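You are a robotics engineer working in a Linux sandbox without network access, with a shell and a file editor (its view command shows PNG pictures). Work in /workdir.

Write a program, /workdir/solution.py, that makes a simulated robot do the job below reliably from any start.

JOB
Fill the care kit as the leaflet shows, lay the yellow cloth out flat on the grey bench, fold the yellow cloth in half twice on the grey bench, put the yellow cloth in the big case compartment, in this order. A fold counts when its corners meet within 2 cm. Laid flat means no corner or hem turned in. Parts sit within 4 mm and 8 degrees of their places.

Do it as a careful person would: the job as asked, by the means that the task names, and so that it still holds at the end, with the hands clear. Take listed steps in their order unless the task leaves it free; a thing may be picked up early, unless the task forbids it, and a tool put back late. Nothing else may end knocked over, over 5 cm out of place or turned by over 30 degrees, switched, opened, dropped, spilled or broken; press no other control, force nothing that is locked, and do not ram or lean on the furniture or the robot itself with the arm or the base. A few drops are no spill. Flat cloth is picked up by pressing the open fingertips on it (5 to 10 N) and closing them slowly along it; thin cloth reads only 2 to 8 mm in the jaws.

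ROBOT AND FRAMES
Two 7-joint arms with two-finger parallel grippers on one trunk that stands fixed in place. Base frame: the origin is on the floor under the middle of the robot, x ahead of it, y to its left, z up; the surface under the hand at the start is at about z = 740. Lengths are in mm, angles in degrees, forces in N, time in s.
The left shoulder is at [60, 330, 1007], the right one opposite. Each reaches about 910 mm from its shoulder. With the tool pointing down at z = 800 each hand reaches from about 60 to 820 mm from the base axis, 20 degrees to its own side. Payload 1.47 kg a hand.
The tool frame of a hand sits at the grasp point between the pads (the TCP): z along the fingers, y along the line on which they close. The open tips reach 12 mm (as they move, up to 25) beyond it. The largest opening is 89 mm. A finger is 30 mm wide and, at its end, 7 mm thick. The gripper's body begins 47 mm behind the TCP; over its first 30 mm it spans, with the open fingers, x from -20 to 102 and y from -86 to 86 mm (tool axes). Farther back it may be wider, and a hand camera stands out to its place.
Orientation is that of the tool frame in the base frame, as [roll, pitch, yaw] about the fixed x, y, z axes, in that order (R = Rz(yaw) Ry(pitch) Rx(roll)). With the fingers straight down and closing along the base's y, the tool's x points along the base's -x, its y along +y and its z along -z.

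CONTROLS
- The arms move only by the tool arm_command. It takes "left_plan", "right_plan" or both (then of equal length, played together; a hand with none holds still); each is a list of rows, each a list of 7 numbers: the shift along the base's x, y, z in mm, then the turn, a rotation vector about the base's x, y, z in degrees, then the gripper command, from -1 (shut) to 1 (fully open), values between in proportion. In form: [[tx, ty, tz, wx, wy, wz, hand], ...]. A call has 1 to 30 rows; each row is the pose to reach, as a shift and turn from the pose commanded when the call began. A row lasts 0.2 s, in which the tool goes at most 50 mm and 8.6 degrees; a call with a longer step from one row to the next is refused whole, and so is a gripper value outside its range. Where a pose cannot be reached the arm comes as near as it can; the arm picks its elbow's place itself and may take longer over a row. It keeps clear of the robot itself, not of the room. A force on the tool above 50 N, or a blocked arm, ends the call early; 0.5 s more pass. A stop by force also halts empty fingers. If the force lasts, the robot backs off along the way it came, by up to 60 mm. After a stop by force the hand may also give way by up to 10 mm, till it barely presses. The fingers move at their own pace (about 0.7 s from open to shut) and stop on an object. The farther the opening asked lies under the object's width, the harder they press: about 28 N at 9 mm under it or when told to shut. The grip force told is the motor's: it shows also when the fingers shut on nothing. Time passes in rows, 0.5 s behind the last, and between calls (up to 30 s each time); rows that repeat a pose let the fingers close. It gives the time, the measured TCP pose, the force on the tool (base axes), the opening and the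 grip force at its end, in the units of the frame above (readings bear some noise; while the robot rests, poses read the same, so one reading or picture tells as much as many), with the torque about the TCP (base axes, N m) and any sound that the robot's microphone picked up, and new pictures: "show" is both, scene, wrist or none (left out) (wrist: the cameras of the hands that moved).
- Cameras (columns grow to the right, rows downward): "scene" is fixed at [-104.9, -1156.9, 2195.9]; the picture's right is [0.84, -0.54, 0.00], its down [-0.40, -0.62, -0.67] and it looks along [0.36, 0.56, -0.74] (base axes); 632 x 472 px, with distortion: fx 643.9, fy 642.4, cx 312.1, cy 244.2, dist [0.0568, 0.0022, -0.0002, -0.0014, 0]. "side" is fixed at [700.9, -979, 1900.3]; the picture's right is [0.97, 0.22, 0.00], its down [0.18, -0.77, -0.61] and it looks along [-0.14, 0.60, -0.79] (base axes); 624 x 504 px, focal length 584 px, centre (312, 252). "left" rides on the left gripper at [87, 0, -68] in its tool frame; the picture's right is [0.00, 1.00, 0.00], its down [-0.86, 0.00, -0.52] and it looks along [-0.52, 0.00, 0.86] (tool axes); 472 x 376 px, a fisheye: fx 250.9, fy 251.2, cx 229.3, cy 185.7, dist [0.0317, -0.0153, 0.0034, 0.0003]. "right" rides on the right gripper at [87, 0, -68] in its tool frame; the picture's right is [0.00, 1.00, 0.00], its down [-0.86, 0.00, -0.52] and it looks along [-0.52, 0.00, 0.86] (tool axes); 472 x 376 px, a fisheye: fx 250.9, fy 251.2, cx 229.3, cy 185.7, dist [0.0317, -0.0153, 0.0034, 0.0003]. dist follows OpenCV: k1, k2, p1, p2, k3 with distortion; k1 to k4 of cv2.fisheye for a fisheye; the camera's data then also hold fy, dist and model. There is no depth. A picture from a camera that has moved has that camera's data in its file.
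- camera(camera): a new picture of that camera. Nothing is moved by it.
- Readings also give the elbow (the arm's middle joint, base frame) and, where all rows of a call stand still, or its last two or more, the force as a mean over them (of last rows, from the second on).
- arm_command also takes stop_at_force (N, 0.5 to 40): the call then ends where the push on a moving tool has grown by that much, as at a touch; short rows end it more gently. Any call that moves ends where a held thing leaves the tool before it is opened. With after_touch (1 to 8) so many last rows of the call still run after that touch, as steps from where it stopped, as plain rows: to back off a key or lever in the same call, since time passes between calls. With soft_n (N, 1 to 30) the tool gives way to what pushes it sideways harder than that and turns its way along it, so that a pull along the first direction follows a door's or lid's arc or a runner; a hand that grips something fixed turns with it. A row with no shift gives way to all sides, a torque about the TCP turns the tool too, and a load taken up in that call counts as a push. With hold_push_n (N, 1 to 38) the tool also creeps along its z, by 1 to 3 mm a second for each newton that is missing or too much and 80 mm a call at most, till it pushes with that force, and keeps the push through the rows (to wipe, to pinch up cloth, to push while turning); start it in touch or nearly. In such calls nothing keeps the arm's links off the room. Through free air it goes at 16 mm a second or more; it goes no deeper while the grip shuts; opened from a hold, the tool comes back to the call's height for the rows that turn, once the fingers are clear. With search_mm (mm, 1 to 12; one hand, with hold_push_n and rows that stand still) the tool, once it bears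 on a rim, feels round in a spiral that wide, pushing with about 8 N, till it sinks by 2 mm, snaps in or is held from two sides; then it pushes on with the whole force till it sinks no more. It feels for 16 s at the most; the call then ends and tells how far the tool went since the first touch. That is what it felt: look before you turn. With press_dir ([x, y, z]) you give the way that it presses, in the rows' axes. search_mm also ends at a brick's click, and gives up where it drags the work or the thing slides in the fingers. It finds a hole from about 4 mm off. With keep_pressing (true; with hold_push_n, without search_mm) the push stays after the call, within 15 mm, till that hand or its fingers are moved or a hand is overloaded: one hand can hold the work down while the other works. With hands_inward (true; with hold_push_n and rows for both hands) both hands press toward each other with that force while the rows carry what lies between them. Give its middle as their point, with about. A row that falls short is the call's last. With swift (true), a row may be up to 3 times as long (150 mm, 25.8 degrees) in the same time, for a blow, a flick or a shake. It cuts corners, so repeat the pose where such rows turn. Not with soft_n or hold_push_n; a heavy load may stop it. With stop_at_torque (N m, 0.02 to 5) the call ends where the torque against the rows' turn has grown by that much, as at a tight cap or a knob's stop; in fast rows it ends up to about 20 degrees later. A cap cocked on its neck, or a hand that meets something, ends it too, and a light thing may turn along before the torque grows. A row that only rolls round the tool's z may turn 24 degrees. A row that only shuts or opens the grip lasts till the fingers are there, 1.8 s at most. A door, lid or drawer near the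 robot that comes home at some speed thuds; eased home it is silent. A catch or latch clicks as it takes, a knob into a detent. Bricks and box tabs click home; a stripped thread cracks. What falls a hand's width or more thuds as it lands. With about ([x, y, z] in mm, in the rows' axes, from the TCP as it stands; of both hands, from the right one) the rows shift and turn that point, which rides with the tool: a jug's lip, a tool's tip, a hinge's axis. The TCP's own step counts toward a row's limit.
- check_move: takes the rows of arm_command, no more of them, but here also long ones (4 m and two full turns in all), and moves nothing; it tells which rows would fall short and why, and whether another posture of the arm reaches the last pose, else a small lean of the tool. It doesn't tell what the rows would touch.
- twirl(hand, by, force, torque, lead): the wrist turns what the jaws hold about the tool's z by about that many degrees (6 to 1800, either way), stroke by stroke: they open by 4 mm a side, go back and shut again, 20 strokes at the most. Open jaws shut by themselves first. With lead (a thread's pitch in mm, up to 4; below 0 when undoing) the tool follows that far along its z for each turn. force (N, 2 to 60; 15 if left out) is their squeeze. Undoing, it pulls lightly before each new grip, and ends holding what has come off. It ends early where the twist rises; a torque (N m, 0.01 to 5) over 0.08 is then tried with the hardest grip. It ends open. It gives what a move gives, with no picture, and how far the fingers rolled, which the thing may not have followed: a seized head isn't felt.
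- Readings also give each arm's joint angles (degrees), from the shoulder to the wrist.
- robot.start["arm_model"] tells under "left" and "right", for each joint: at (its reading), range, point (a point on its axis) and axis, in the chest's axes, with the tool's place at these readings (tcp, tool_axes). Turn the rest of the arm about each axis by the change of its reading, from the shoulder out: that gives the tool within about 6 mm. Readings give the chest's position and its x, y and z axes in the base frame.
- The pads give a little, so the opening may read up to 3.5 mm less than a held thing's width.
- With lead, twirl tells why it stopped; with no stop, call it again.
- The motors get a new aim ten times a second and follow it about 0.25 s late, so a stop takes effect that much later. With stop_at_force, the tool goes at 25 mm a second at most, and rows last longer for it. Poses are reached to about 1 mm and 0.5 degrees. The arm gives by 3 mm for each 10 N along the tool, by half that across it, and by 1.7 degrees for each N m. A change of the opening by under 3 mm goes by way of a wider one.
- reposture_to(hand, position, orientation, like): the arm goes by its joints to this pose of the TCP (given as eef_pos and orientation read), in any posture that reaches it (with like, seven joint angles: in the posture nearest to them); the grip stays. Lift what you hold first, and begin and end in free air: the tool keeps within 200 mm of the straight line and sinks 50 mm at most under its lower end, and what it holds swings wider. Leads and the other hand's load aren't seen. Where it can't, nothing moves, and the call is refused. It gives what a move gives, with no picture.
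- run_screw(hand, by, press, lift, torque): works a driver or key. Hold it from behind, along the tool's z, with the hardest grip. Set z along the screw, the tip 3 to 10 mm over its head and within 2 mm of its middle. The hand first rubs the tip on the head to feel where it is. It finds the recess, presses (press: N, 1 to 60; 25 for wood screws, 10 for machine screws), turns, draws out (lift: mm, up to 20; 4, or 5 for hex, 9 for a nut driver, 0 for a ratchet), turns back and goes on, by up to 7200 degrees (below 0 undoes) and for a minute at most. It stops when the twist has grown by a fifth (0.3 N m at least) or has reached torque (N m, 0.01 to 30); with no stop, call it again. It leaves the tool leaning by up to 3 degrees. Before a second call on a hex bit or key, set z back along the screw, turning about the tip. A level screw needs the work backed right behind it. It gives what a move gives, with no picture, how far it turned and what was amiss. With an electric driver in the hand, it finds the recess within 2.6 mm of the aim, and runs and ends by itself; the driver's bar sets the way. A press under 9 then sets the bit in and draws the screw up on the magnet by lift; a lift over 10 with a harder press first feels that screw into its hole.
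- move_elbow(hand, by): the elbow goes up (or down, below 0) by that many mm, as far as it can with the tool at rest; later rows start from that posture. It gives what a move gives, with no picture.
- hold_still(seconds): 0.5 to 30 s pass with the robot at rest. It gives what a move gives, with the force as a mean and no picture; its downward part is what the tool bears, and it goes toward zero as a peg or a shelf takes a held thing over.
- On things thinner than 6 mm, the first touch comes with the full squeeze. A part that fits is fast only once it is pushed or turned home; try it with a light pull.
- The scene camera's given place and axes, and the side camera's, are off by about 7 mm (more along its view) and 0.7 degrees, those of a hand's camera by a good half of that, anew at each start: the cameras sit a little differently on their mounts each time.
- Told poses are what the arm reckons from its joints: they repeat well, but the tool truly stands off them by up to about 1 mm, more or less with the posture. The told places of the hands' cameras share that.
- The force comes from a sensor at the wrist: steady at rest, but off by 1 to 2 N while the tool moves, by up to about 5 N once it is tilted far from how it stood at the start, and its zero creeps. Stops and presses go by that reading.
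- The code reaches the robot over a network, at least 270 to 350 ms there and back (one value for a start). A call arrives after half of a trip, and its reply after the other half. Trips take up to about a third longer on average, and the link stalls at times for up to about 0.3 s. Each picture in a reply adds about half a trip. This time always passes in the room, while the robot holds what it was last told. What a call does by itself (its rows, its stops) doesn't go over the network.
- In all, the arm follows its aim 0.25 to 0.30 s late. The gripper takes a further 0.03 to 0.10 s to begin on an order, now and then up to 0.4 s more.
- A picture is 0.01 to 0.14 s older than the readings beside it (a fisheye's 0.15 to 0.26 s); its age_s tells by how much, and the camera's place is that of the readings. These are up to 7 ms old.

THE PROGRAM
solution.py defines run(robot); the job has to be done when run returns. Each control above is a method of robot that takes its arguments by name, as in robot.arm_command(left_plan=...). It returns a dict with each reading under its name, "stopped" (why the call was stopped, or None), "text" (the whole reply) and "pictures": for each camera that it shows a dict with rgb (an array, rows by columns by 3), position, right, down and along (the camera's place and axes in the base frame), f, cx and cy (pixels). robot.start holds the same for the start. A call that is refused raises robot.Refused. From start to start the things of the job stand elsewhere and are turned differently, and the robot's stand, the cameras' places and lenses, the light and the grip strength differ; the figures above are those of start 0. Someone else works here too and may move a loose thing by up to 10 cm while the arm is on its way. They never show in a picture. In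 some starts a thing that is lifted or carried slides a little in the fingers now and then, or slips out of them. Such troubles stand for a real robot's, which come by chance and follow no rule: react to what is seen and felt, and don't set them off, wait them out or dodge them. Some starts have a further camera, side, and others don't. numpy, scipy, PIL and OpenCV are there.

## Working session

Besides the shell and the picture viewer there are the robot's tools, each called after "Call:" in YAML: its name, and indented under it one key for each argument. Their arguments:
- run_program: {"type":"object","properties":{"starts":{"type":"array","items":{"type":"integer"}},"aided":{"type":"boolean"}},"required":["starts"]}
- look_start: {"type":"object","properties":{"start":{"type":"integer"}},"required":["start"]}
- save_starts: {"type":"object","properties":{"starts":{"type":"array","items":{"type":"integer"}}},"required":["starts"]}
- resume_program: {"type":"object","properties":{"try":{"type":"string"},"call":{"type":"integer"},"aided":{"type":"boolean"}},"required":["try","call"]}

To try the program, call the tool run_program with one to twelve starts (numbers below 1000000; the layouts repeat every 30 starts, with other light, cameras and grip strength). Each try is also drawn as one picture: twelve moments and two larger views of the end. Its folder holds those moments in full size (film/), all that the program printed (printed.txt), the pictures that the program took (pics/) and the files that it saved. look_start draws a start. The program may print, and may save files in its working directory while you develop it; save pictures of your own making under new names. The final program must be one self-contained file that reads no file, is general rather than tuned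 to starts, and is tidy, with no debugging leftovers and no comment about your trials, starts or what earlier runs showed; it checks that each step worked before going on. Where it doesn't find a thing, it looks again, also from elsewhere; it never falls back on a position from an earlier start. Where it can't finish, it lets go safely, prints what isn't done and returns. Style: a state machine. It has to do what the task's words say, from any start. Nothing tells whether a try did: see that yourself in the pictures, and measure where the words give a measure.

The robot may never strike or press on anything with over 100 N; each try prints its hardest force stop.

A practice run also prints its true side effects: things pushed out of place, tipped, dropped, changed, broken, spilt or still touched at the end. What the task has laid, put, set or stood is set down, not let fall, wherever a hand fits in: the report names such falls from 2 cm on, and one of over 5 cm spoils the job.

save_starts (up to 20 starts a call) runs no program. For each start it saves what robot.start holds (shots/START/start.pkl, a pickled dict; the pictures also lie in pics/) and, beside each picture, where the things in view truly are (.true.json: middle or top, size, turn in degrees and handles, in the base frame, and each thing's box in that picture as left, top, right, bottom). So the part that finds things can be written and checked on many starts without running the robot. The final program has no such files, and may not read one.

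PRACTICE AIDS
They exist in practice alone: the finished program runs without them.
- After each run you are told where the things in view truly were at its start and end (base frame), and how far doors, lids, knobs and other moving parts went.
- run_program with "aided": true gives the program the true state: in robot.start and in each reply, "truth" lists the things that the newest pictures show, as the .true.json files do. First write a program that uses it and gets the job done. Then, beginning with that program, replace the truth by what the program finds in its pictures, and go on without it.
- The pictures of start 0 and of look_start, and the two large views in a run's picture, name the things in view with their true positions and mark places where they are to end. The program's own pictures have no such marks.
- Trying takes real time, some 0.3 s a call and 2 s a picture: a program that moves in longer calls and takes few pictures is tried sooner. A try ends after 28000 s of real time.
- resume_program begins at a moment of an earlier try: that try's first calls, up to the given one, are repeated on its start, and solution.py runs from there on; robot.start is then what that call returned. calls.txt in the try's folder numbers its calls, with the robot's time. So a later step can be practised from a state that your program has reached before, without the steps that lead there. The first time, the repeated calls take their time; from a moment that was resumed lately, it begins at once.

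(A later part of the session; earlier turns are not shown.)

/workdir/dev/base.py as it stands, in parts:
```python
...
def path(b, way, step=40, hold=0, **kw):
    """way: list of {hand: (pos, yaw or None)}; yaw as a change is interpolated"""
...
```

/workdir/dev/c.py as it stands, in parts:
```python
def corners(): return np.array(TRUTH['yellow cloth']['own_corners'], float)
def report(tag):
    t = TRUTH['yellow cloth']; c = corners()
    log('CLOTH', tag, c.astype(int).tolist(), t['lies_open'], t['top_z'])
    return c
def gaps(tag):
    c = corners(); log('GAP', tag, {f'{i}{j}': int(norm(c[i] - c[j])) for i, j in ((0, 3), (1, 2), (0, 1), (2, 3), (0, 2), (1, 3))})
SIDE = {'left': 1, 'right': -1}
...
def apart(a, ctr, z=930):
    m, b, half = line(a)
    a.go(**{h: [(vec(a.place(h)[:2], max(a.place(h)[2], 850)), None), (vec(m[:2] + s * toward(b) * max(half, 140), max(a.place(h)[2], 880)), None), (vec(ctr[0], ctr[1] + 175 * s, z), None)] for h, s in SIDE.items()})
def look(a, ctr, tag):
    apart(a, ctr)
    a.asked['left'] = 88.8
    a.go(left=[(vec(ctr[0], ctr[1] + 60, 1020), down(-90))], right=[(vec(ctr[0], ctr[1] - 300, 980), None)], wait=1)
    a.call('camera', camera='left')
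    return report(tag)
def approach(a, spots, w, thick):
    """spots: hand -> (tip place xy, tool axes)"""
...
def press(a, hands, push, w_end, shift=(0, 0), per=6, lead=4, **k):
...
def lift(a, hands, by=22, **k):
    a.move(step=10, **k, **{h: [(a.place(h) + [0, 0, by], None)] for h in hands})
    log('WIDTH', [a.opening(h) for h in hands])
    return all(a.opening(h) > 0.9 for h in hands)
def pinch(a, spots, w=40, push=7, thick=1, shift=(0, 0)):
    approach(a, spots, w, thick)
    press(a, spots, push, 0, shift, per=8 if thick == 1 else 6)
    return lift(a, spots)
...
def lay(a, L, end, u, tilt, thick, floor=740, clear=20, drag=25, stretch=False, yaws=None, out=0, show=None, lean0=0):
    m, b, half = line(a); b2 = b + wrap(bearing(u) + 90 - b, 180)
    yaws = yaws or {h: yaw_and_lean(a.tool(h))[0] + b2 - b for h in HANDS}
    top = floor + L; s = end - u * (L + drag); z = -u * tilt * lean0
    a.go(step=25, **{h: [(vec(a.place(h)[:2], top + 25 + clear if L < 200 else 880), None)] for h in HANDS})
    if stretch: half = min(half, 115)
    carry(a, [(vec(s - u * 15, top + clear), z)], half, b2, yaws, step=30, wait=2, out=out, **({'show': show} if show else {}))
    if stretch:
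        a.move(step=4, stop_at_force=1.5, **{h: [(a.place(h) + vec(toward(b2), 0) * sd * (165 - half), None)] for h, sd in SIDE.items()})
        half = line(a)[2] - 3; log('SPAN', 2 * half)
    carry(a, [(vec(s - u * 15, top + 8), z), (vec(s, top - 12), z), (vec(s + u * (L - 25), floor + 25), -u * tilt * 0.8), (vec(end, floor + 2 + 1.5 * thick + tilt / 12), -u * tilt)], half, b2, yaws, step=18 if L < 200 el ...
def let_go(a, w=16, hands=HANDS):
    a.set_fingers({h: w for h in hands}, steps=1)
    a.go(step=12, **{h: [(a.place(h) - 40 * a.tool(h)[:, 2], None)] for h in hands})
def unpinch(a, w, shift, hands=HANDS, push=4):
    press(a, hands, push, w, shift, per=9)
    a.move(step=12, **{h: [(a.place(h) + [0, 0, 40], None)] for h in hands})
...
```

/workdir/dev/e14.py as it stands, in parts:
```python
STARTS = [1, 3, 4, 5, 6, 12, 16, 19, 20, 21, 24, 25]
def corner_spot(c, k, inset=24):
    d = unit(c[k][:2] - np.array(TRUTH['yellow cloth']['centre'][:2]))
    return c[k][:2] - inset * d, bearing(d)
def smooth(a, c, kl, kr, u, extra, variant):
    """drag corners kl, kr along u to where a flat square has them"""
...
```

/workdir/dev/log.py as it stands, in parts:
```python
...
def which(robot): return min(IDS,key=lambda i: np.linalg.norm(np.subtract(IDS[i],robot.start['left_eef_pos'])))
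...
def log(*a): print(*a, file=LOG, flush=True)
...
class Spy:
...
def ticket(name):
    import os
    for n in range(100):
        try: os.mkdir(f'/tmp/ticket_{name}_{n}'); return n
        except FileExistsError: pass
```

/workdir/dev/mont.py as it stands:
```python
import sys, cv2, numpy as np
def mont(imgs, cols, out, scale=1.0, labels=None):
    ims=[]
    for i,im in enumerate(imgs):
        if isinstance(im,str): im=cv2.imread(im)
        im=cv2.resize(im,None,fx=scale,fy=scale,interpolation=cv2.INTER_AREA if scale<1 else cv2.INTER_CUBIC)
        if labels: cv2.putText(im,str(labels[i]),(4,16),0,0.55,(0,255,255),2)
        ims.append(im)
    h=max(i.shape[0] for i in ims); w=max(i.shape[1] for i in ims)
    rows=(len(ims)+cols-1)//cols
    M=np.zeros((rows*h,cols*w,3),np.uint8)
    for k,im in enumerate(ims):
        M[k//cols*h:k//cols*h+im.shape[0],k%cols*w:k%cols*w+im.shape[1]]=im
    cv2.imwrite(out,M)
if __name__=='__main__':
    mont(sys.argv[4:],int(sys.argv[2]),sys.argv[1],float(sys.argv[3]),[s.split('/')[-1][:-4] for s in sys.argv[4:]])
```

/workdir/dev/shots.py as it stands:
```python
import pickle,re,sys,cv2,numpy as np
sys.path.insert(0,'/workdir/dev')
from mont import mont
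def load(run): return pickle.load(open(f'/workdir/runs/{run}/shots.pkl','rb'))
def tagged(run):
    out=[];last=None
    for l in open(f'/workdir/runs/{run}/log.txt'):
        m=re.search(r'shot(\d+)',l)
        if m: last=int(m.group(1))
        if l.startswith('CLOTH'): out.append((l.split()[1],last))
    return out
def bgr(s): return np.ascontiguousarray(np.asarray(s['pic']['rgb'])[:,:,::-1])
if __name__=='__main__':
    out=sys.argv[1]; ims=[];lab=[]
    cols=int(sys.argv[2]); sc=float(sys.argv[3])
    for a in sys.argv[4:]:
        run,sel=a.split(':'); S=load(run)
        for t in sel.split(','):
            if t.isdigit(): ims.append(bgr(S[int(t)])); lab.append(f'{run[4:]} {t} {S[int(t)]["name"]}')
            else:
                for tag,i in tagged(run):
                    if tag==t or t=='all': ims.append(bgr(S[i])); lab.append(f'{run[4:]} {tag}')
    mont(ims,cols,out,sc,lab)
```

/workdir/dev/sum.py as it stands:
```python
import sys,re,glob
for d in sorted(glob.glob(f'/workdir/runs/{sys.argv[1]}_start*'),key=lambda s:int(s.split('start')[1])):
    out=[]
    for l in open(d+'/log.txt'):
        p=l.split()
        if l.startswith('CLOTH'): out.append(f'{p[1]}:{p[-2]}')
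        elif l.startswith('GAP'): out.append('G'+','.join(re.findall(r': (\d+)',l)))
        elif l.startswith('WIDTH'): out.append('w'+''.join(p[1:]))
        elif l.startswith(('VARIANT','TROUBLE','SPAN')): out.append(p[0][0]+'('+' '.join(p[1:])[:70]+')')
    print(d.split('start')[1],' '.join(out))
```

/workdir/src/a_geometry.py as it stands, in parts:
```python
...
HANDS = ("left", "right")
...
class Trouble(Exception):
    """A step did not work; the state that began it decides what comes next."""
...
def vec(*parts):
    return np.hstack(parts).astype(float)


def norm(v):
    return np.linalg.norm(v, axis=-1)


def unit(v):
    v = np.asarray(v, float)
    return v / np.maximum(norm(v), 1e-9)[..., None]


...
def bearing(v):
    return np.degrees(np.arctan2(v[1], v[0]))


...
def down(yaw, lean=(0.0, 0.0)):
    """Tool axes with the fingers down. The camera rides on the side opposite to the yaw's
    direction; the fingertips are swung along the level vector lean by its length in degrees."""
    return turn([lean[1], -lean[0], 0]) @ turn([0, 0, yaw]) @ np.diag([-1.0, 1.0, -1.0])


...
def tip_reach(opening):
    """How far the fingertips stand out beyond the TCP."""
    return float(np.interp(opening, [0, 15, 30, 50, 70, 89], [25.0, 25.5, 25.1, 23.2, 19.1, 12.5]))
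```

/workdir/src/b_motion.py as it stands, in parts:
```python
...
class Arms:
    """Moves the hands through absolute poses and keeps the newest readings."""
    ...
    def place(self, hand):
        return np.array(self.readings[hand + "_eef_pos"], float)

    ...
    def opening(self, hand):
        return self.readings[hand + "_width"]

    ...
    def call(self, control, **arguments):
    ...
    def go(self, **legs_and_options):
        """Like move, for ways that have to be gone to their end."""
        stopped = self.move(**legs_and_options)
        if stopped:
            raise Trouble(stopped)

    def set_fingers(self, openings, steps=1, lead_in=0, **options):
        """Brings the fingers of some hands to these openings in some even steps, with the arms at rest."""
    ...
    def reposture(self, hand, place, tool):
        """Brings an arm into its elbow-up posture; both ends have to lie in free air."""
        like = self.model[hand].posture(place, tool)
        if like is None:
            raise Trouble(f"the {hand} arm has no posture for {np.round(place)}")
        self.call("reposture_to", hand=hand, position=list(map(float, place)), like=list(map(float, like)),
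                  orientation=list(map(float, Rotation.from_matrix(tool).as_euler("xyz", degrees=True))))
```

View /workdir/v/a.png

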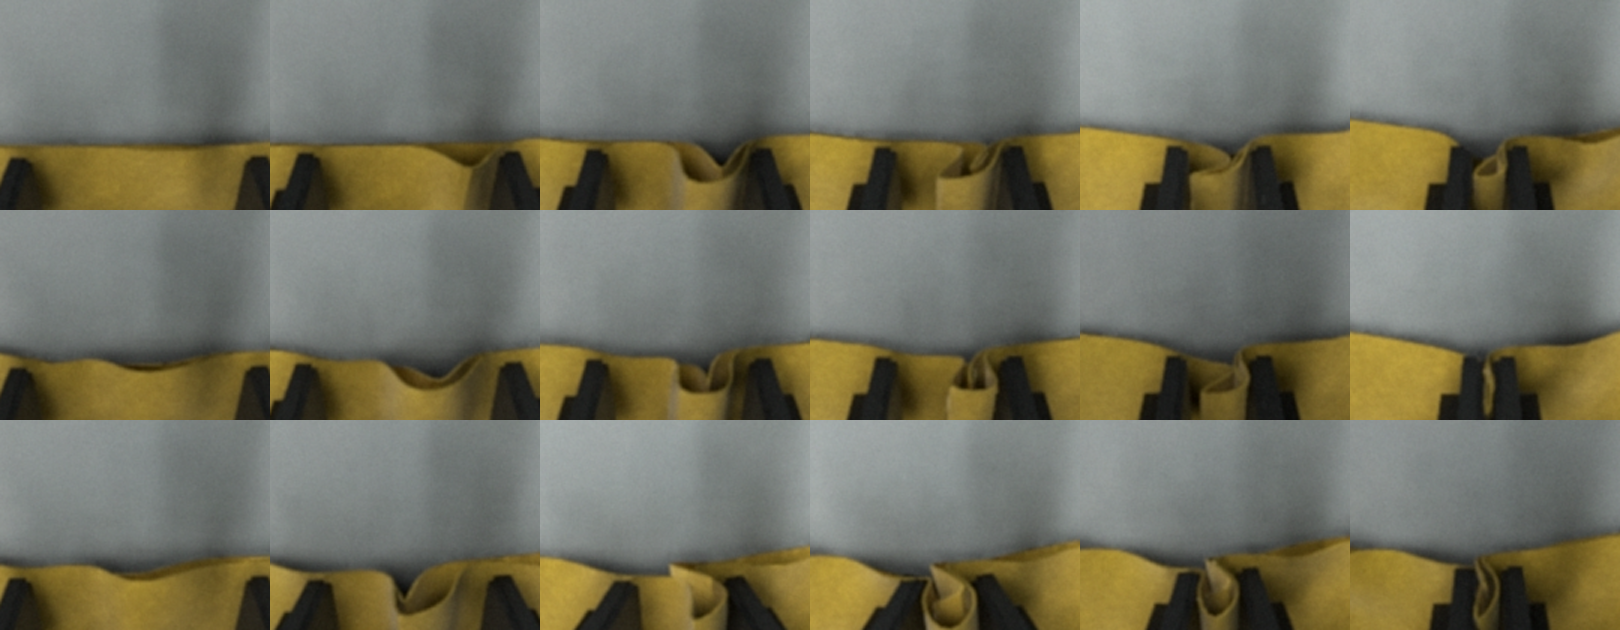

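```bash
cd /workdir; cat > dev/e15.py <<'E'
def work(robot):
    a = Arms(Spy(robot)); a.call('camera', camera='left'); t = ticket('e15b')
    c = corners()[:, :2]; v = unit(c[2] + c[3] - c[0] - c[1]); n = vec(v[1], -v[0]); e = c.mean(0); b = bearing(-n)
    push, w, stop = [(2, 70, 0), (2, 70, 22), (3, 56, 20)][t]; log('VARIANT', push, w, stop)
    approach(a, {'left': (e + n * 16, down(b + 180)), 'right': (e + n * 142, down(b))}, w, 2)
    a.call('camera', camera='left'); c0 = corners()
    def step(tag):
        d = corners() - c0
        log('STEP', tag, a.opening('left'), a.opening('right'), 'bottom', d[0, 0], -d[3, 0], 'top', d[1, 0], -d[2, 0], 'z', corners()[[0, 3, 1, 2], 2], a.place('left')[2] - 25)
    press(a, HANDS, push, stop, show='wrist'); step('closed')
    if stop:
        a.go(**{h: [(vec(a.place(h)[:2], 768.5), None)] for h in HANDS}); a.set_fingers({h: 0 for h in HANDS}, steps=3, show='wrist'); step('shut')
    for z in (775, 800, 850, 925):
        a.go(step=12, wait=2, show='wrist', **{h: [(vec(a.place(h)[:2], z), None)] for h in HANDS}); step(z)
    L = a.place('left')[2] - 25 - corners()[:, 2].min()
    lay(a, L, e + n * 79 + v * 65, v, 25, 2); let_go(a, 20)
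    look(a, (420, 120), 'fold2'); gaps('fold2')
E
./mk e15
```

```text
(no output)
```

Call:
resume_program:
  try: "022_start3"
  call: 56
  aided: true

```text
start 3: the program ran to its end; ended at 197 s after 19 calls; force stops 0; side effects: none; picture: runs/024_start3/film.png
truly, at the start (base frame, mm): wax tin middle [533.0, -95.0, 765.0], turned 174.0 degrees; round sponge middle [491.0, -457.0, 755.0], turned -22.0 degrees; oil bottle middle [550.0, -432.0, 790.0], turned 93.0 degrees; grease tub middle [639.0, -154.0, 758.0], turned -89.0 degrees; paint bottle middle [477.0, -335.0, 777.0], turned 71.0 degrees; saddle brush middle [576.0, -334.0, 768.0], turned 103.0 degrees; yellow cloth middle [539.0, 314.0, 758.0], its own corners [[412.0, 306.0, 742.0], [515.0, 314.0, 741.0], [658.0, 398.0, 741.0], [546.0, 247.0, 741.0]], 25% lying open; grey bench top [585.0, -50.0, 740.0], turned -90.0 degrees; big case compartment top [343.0, -187.0, 757.0], turned -90.0 degrees; care kit work board middle [415.0, -250.0, 746.0], turned -90.0 degrees; care kit case middle [343.0, -250.0, 767.0], turned -90.0 degrees; care kit leaflet middle [766.0, -254.0, 873.0], turned -94.0 degrees
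truly, at the end (base frame, mm): wax tin middle [533.0, -95.0, 765.0], turned 174.0 degrees; round sponge middle [491.0, -457.0, 755.0], turned -22.0 degrees; oil bottle middle [550.0, -432.0, 790.0], turned 93.0 degrees; grease tub middle [639.0, -154.0, 758.0], turned -89.0 degrees; paint bottle middle [477.0, -335.0, 777.0], turned 71.0 degrees; saddle brush middle [576.0, -334.0, 768.0], turned 103.0 degrees; yellow cloth middle [434.0, 103.0, 745.0], its own corners [[333.0, 136.0, 742.0], [360.0, 169.0, 749.0], [371.0, 182.0, 741.0], [361.0, 180.0, 743.0]], 26% lying open; grey bench top [585.0, -50.0, 740.0], turned -90.0 degrees; big case compartment top [343.0, -187.0, 757.0], turned -90.0 degrees; care kit work board middle [415.0, -250.0, 746.0], turned -90.0 degrees; care kit case middle [343.0, -250.0, 767.0], turned -90.0 degrees; care kit leaflet middle [766.0, -254.0, 873.0], turned -94.0 degrees
```

Call:
resume_program:
  try: "022_start3"
  call: 56
  aided: true

```text
start 3: the program ran to its end; ended at 200 s after 21 calls; force stops 0; side effects: none; picture: runs/025_start3/film.png
truly, at the start (base frame, mm): wax tin middle [533.0, -95.0, 765.0], turned 174.0 degrees; round sponge middle [491.0, -457.0, 755.0], turned -22.0 degrees; oil bottle middle [550.0, -432.0, 790.0], turned 93.0 degrees; grease tub middle [639.0, -154.0, 758.0], turned -89.0 degrees; paint bottle middle [477.0, -335.0, 777.0], turned 71.0 degrees; saddle brush middle [576.0, -334.0, 768.0], turned 103.0 degrees; yellow cloth middle [539.0, 314.0, 758.0], its own corners [[412.0, 306.0, 742.0], [515.0, 314.0, 741.0], [658.0, 398.0, 741.0], [546.0, 247.0, 741.0]], 25% lying open; grey bench top [585.0, -50.0, 740.0], turned -90.0 degrees; big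 case compartment top [343.0, -187.0, 757.0], turned -90.0 degrees; care kit work board middle [415.0, -250.0, 746.0], turned -90.0 degrees; care kit case middle [343.0, -250.0, 767.0], turned -90.0 degrees; care kit leaflet middle [766.0, -254.0, 873.0], turned -94.0 degrees
truly, at the end (base frame, mm): wax tin middle [533.0, -95.0, 765.0], turned 174.0 degrees; round sponge middle [491.0, -457.0, 755.0], turned -22.0 degrees; oil bottle middle [550.0, -432.0, 790.0], turned 93.0 degrees; grease tub middle [639.0, -154.0, 758.0], turned -89.0 degrees; paint bottle middle [477.0, -335.0, 777.0], turned 71.0 degrees; saddle brush middle [576.0, -334.0, 768.0], turned 103.0 degrees; yellow cloth middle [423.0, 83.0, 747.0], its own corners [[301.0, 69.0, 742.0], [355.0, 168.0, 746.0], [366.0, 172.0, 741.0], [368.0, 110.0, 740.0]], 31% lying open; grey bench top [585.0, -50.0, 740.0], turned -90.0 degrees; big case compartment top [343.0, -187.0, 757.0], turned -90.0 degrees; care kit work board middle [415.0, -250.0, 746.0], turned -90.0 degrees; care kit case middle [343.0, -250.0, 767.0], turned -90.0 degrees; care kit leaflet middle [766.0, -254.0, 873.0], turned -94.0 degrees
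```

```bash
cd /workdir; grep -hE 'STEP|VARI|GAP|CLOTH|TROU' runs/024_start3/log.txt runs/025_start3/log.txt; python3 - <<'E'
import sys; sys.path.insert(0,'dev')
from shots import *
ims=[]
for r in ('024','025'):
  for h in ('left','right'):
    S=[s for s in load(r+'_start3') if s['name']==h]
    S=S[-6:-1] if h=='left' else S[-5:]
    ims+=[cv2.resize(bgr(s)[95:255,130:330],None,fx=1.4,fy=1.4,interpolation=cv2.INTER_CUBIC) for s in S]
mont(ims,5,'v/a.png',1.0,['']*20)
E
```

```text
VARIANT 2 70 0
STEP closed 2.7 2.7 bottom 21.0 30.0 top 27.0 34.0 z [741. 741. 747. 746.] 742.2
STEP 775 2.7 2.7 bottom 19.0 30.0 top 26.0 34.0 z [741. 741. 747. 746.] 749.2
STEP 800 2.7 2.7 bottom 28.0 41.0 top 36.0 45.0 z [741. 741. 746. 745.] 775.3
STEP 850 2.7 2.7 bottom 75.0 81.0 top 83.0 84.0 z [741. 741. 746. 743.] 825.0
STEP 925 2.7 2.7 bottom 155.0 145.0 top 130.0 144.0 z [747. 775. 778. 777.] 899.9
CLOTH fold2 [[333, 136, 742], [360, 169, 749], [371, 182, 741], [361, 180, 743]] 0.26 772.0
GAP fold2 {'03': 52, '12': 18, '01': 43, '23': 10, '02': 59, '13': 12}
VARIANT 2 70 22
STEP closed 21.2 20.4 bottom 23.0 21.0 top 24.0 24.0 z [741. 741. 748. 745.] 742.4
STEP shut 11.2 3.2 bottom 17.0 25.0 top 23.0 29.0 z [741. 741. 747. 745.] 742.2
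STEP 775 11.2 3.2 bottom 15.0 27.0 top 21.0 31.0 z [741. 741. 746. 745.] 749.8
STEP 800 11.2 3.2 bottom 20.0 35.0 top 26.0 39.0 z [741. 741. 747. 746.] 774.9
STEP 850 11.2 3.2 bottom 56.0 73.0 top 61.0 74.0 z [741. 741. 746. 744.] 825.3
STEP 925 11.2 3.2 bottom 107.0 141.0 top 135.0 138.0 z [741. 742. 765. 775.] 900.1
CLOTH fold2 [[301, 69, 742], [355, 168, 746], [366, 172, 741], [368, 110, 740]] 0.31 772.0
GAP fold2 {'03': 78, '12': 12, '01': 112, '23': 62, '02': 121, '13': 59}
```

View /workdir/v/a.png

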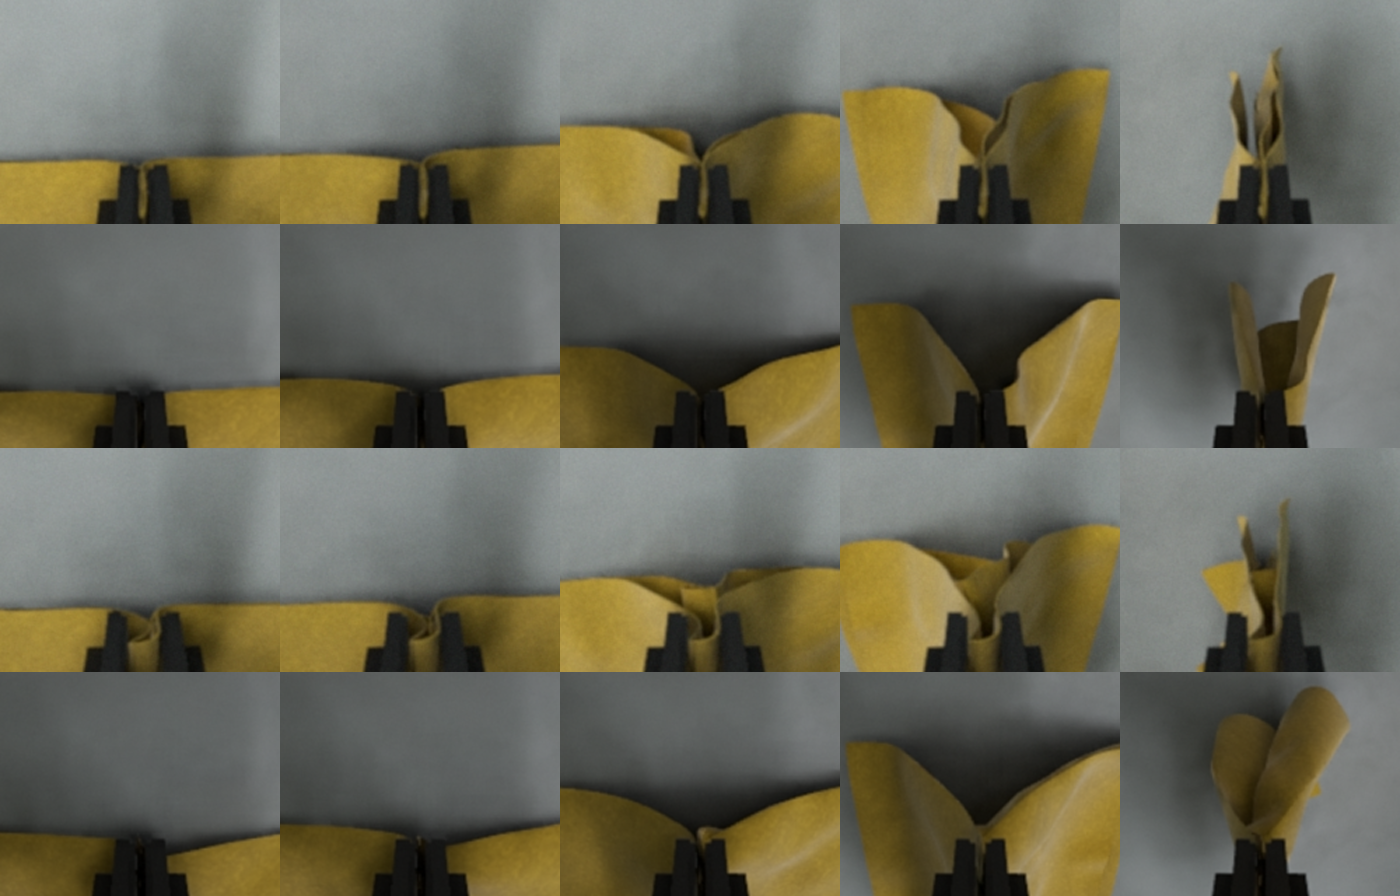

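```bash
cd /workdir; python3 - <<'E'
import sys; sys.path.insert(0,'dev')
from shots import *
for r in ('022_start19','022_start5'):
    S=load(r)
    for tag,i in tagged(r):
        if tag in('fold1','fold2'): print(tag,[(t['corners'],t['top_z']) for t in S[i]['truth'] if t['name']=='yellow cloth'])
E
cat > dev/e16.py <<'E'
STARTS = [1, 3, 4, 5, 6, 12, 16, 19, 20, 9, 24, 15]
def outline(u, v):
    """extent of the outline along u and v: (lo_u, hi_u, lo_v, hi_v)"""
    q = np.array(TRUTH['yellow cloth']['corners'])[:, :2]; pu, pv = np.sort(q @ u), np.sort(q @ v)
    return pu[:2].mean(), pu[2:].mean(), pv[:2].mean(), pv[2:].mean()
def hang(tag, a):
    log('HANG', tag, (a.place('left')[2] - 25 - corners()[:, 2]).astype(int).tolist())
def to_strip(a, X, Y, idx):
    ex, ey = vec(1, 0), vec(0, 1)
    c = corners()
    for attempt in range(3):
        p, y = corner_spot(c, 3)
        if pinch(a, {'left': (p, down(y))}):
            goal = p + np.clip(vec(X + 40, Y - 60) - p, [-100, -260], [50, -70])
            a.go(step=25, left=[(vec(goal, 775), None), (vec(goal, 768), None)])
            let_go(a, 30, ['left']); c = look(a, (X + 60, Y + 60), 'fetched'); break
        let_go(a, 30, ['left']); c = look(a, (X + 60, Y + 60), 'missed')
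    for attempt in range(3):
        pl, yl = corner_spot(c, 2, 22); pr, yr = corner_spot(c, 3, 22)
        if pinch(a, {'left': (pl, down(yl + 180)), 'right': (pr, down(yr + 180))}, w=38): break
        a.go(**{h: [(vec(a.place(h)[:2], 769), None)] for h in HANDS}); let_go(a, 30); c = look(a, (X + 60, Y + 60), 'missed')
    lay(a, 282, vec(X + 120, Y), ex, 0, 1, stretch=True, yaws={'left': 225, 'right': 135})
    unpinch(a, 50, (0, 0))
    c = look(a, (X, Y), 'flat1')
    if TRUTH['yellow cloth']['lies_open'] < 0.78: raise Trouble('not flat')
    for attempt in range(2):
        smooth(a, c, 2, 3, ex, 3, 1); c = look(a, (X, Y), 'A')
        if TRUTH['yellow cloth']['lies_open'] > 0.975: break
        smooth(a, c, 1, 0, -ex, 3, 1); c = look(a, (X, Y), 'B')
        if TRUTH['yellow cloth']['lies_open'] > 0.96: break
    c = c[:, :2]; v = unit(c[1] + c[2] - c[0] - c[3]); b = bearing(v); w = [40, 26, 52][idx % 3]; log('VARIANT f1', w)
    pinch(a, {'left': ((c[1] + c[2]) / 2 - 18 * v, down(b + 180)), 'right': ((c[0] + c[3]) / 2 + 18 * v, down(b))}, w=w, push=5)
    lay(a, 150 - w / 3, vec(X + 60, Y), ex, 25, 1); let_go(a)
    c = look(a, (X, Y), 'fold1'); gaps('fold1')
    return c
def work(robot):
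    a = Arms(Spy(robot)); me = which(robot); idx = STARTS.index(me)
    cx, cy = TRUTH['care kit case']['centre'][:2]
    X, Y = max(cx + 45, 420), cy + 420; ex, ey = vec(1, 0), vec(0, 1)
    a.reposture('right', vec(cx + 60, cy + 50, 1000), down(-60))
    c = to_strip(a, X, Y, idx)
    w, push, pre = [(52, 3, 0), (56, 3, 0), (48, 3, 0), (52, 6, 0), (52, 3, (54, 30)), (66, 3, (52, 26))][idx // 2]; log('VARIANT f2', w, push, pre)
    c = c[:, :2]; v = unit(c[1] + c[2] - c[0] - c[3]); n = vec(v[1], -v[0]); e = c.mean(0); b = bearing(n)
    spots = {'left': (e + n * 142, down(b + 180)), 'right': (e + n * 16, down(b))}
    if pre:
        approach(a, spots, pre[0], 2); press(a, HANDS, 3, pre[1]); lift(a, HANDS, 30); a.set_fingers({h: w for h in HANDS})
        a.go(step=11, **{h: [(vec(a.place(h)[:2], 740 + tip_reach(w) + 3.5), None)] for h in HANDS})
        press(a, HANDS, push, 0); lift(a, HANDS)
    else: pinch(a, spots, w, push, 2)
    L = 160 - w / 2 - ((pre[0] - pre[1]) / 2 if pre else 0)
    lay(a, L, vec(X - 18, Y - 40), -ey, 25, 2, show='wrist'); hang('2', a); let_go(a, 20)
    c = look(a, (X, Y), 'fold2'); gaps('fold2')
    for k in range(3):
        mode, d, push = [('edge', 18, 5), ('on', 52, 3), ('edge', 28, 5), ('on', 40, 3), ('edge', 40, 10), ('edge', 28, 12)][(idx + 2 * k + idx // 6) % 6]; log('VARIANT c', mode, d, push)
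        x0, x1, y0, y1 = outline(ex, ey); ym = (y0 + y1) / 2
        if mode == 'edge': w = d + 14; x = x1 - d + w / 2; shift = -ex * w / 2; lean = 4; L = 156 - d; keep = d * 0.7
        else: w = d; x = x1 - 8 - w / 2; shift = (0, 0); lean = 0; L = 156 - 8 - w; keep = 8 + w * 0.8
        pinch(a, {'left': (vec(x, ym + 63), down(270, -ex * lean)), 'right': (vec(x, ym - 63), down(90, -ex * lean))}, w, push, 4, shift=shift)
        if k < 2: lay(a, L + 8, vec(X + 60 - keep, Y), ex, 25, 4, show='wrist')
        else: lay(a, L + 8, vec(cx + 78 - keep, cy + 63), ex, 20, 4, floor=757, clear=45, drag=10, out=10 if cx > 400 else 0, show='wrist')
        hang('c', a); let_go(a, 24)
        if k < 2: look(a, (X, Y), 'again')
        else: apart(a, (cx, cy + 130)); a.go(right=[(vec(cx, cy + 23, 950), None)], show='wrist'); report('case')
        gaps('c')
E
python3 - <<'E'
s=open('/workdir/dev/e14.py').read()
open('/workdir/dev/c.py','a').write(s[s.index('def corner_spot'):s.index('def work')])
s=open('/workdir/dev/c.py').read()
s=s.replace("def gaps(tag):\n    c = corners(); log('GAP', tag, {f'{i}{j}': int(norm(c[i] - c[j])) for i, j in ((0, 3), (1, 2), (0, 1), (2, 3), (0, 2), (1, 3))})",
"def gaps(tag):\n    c = corners(); log('GAP', tag, {f'{i}{j}': int(norm(c[i] - c[j])) for i, j in ((0, 3), (1, 2), (0, 1), (2, 3), (0, 2), (1, 3))})")
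s=s.replace("**({'show': show} if show else {}))\n","**({'show': show} if show else {}))\n    if show: log('HANG', (np.mean([a.place(h)[2] for h in HANDS]) - 25 - corners()[:, 2]).astype(int).tolist())\n")
open('/workdir/dev/c.py','w').write(s)
s=open('/workdir/dev/e16.py').read()
s=s.replace("hang('2', a); ","").replace("hang('c', a); ","")
open('/workdir/dev/e16.py','w').write(s)
s=open('/workdir/dev/sum.py').read()
s=s.replace("('VARIANT','TROUBLE','SPAN')","('VARIANT','TROUBLE','HANG')")
open('/workdir/dev/sum.py','w').write(s)
E
./mk e16; python3 -c "import solution"; rm -f log.txt
```

```text
fold1 [([[261.0, 181.0, 743.0], [265.0, 24.0, 741.0], [577.0, 25.0, 745.0], [576.0, 177.0, 762.0]], 762.0)]
fold2 [([[341.0, 182.0, 741.0], [340.0, 30.0, 751.0], [493.0, 27.0, 754.0], [495.0, 176.0, 741.0]], 770.0)]
fold1 [([[257.0, 181.0, 741.0], [260.0, 24.0, 745.0], [574.0, 25.0, 743.0], [575.0, 182.0, 748.0]], 750.0)]
fold2 [([[338.0, 181.0, 741.0], [340.0, 27.0, 752.0], [479.0, 27.0, 755.0], [493.0, 181.0, 749.0]], 776.0)]
```

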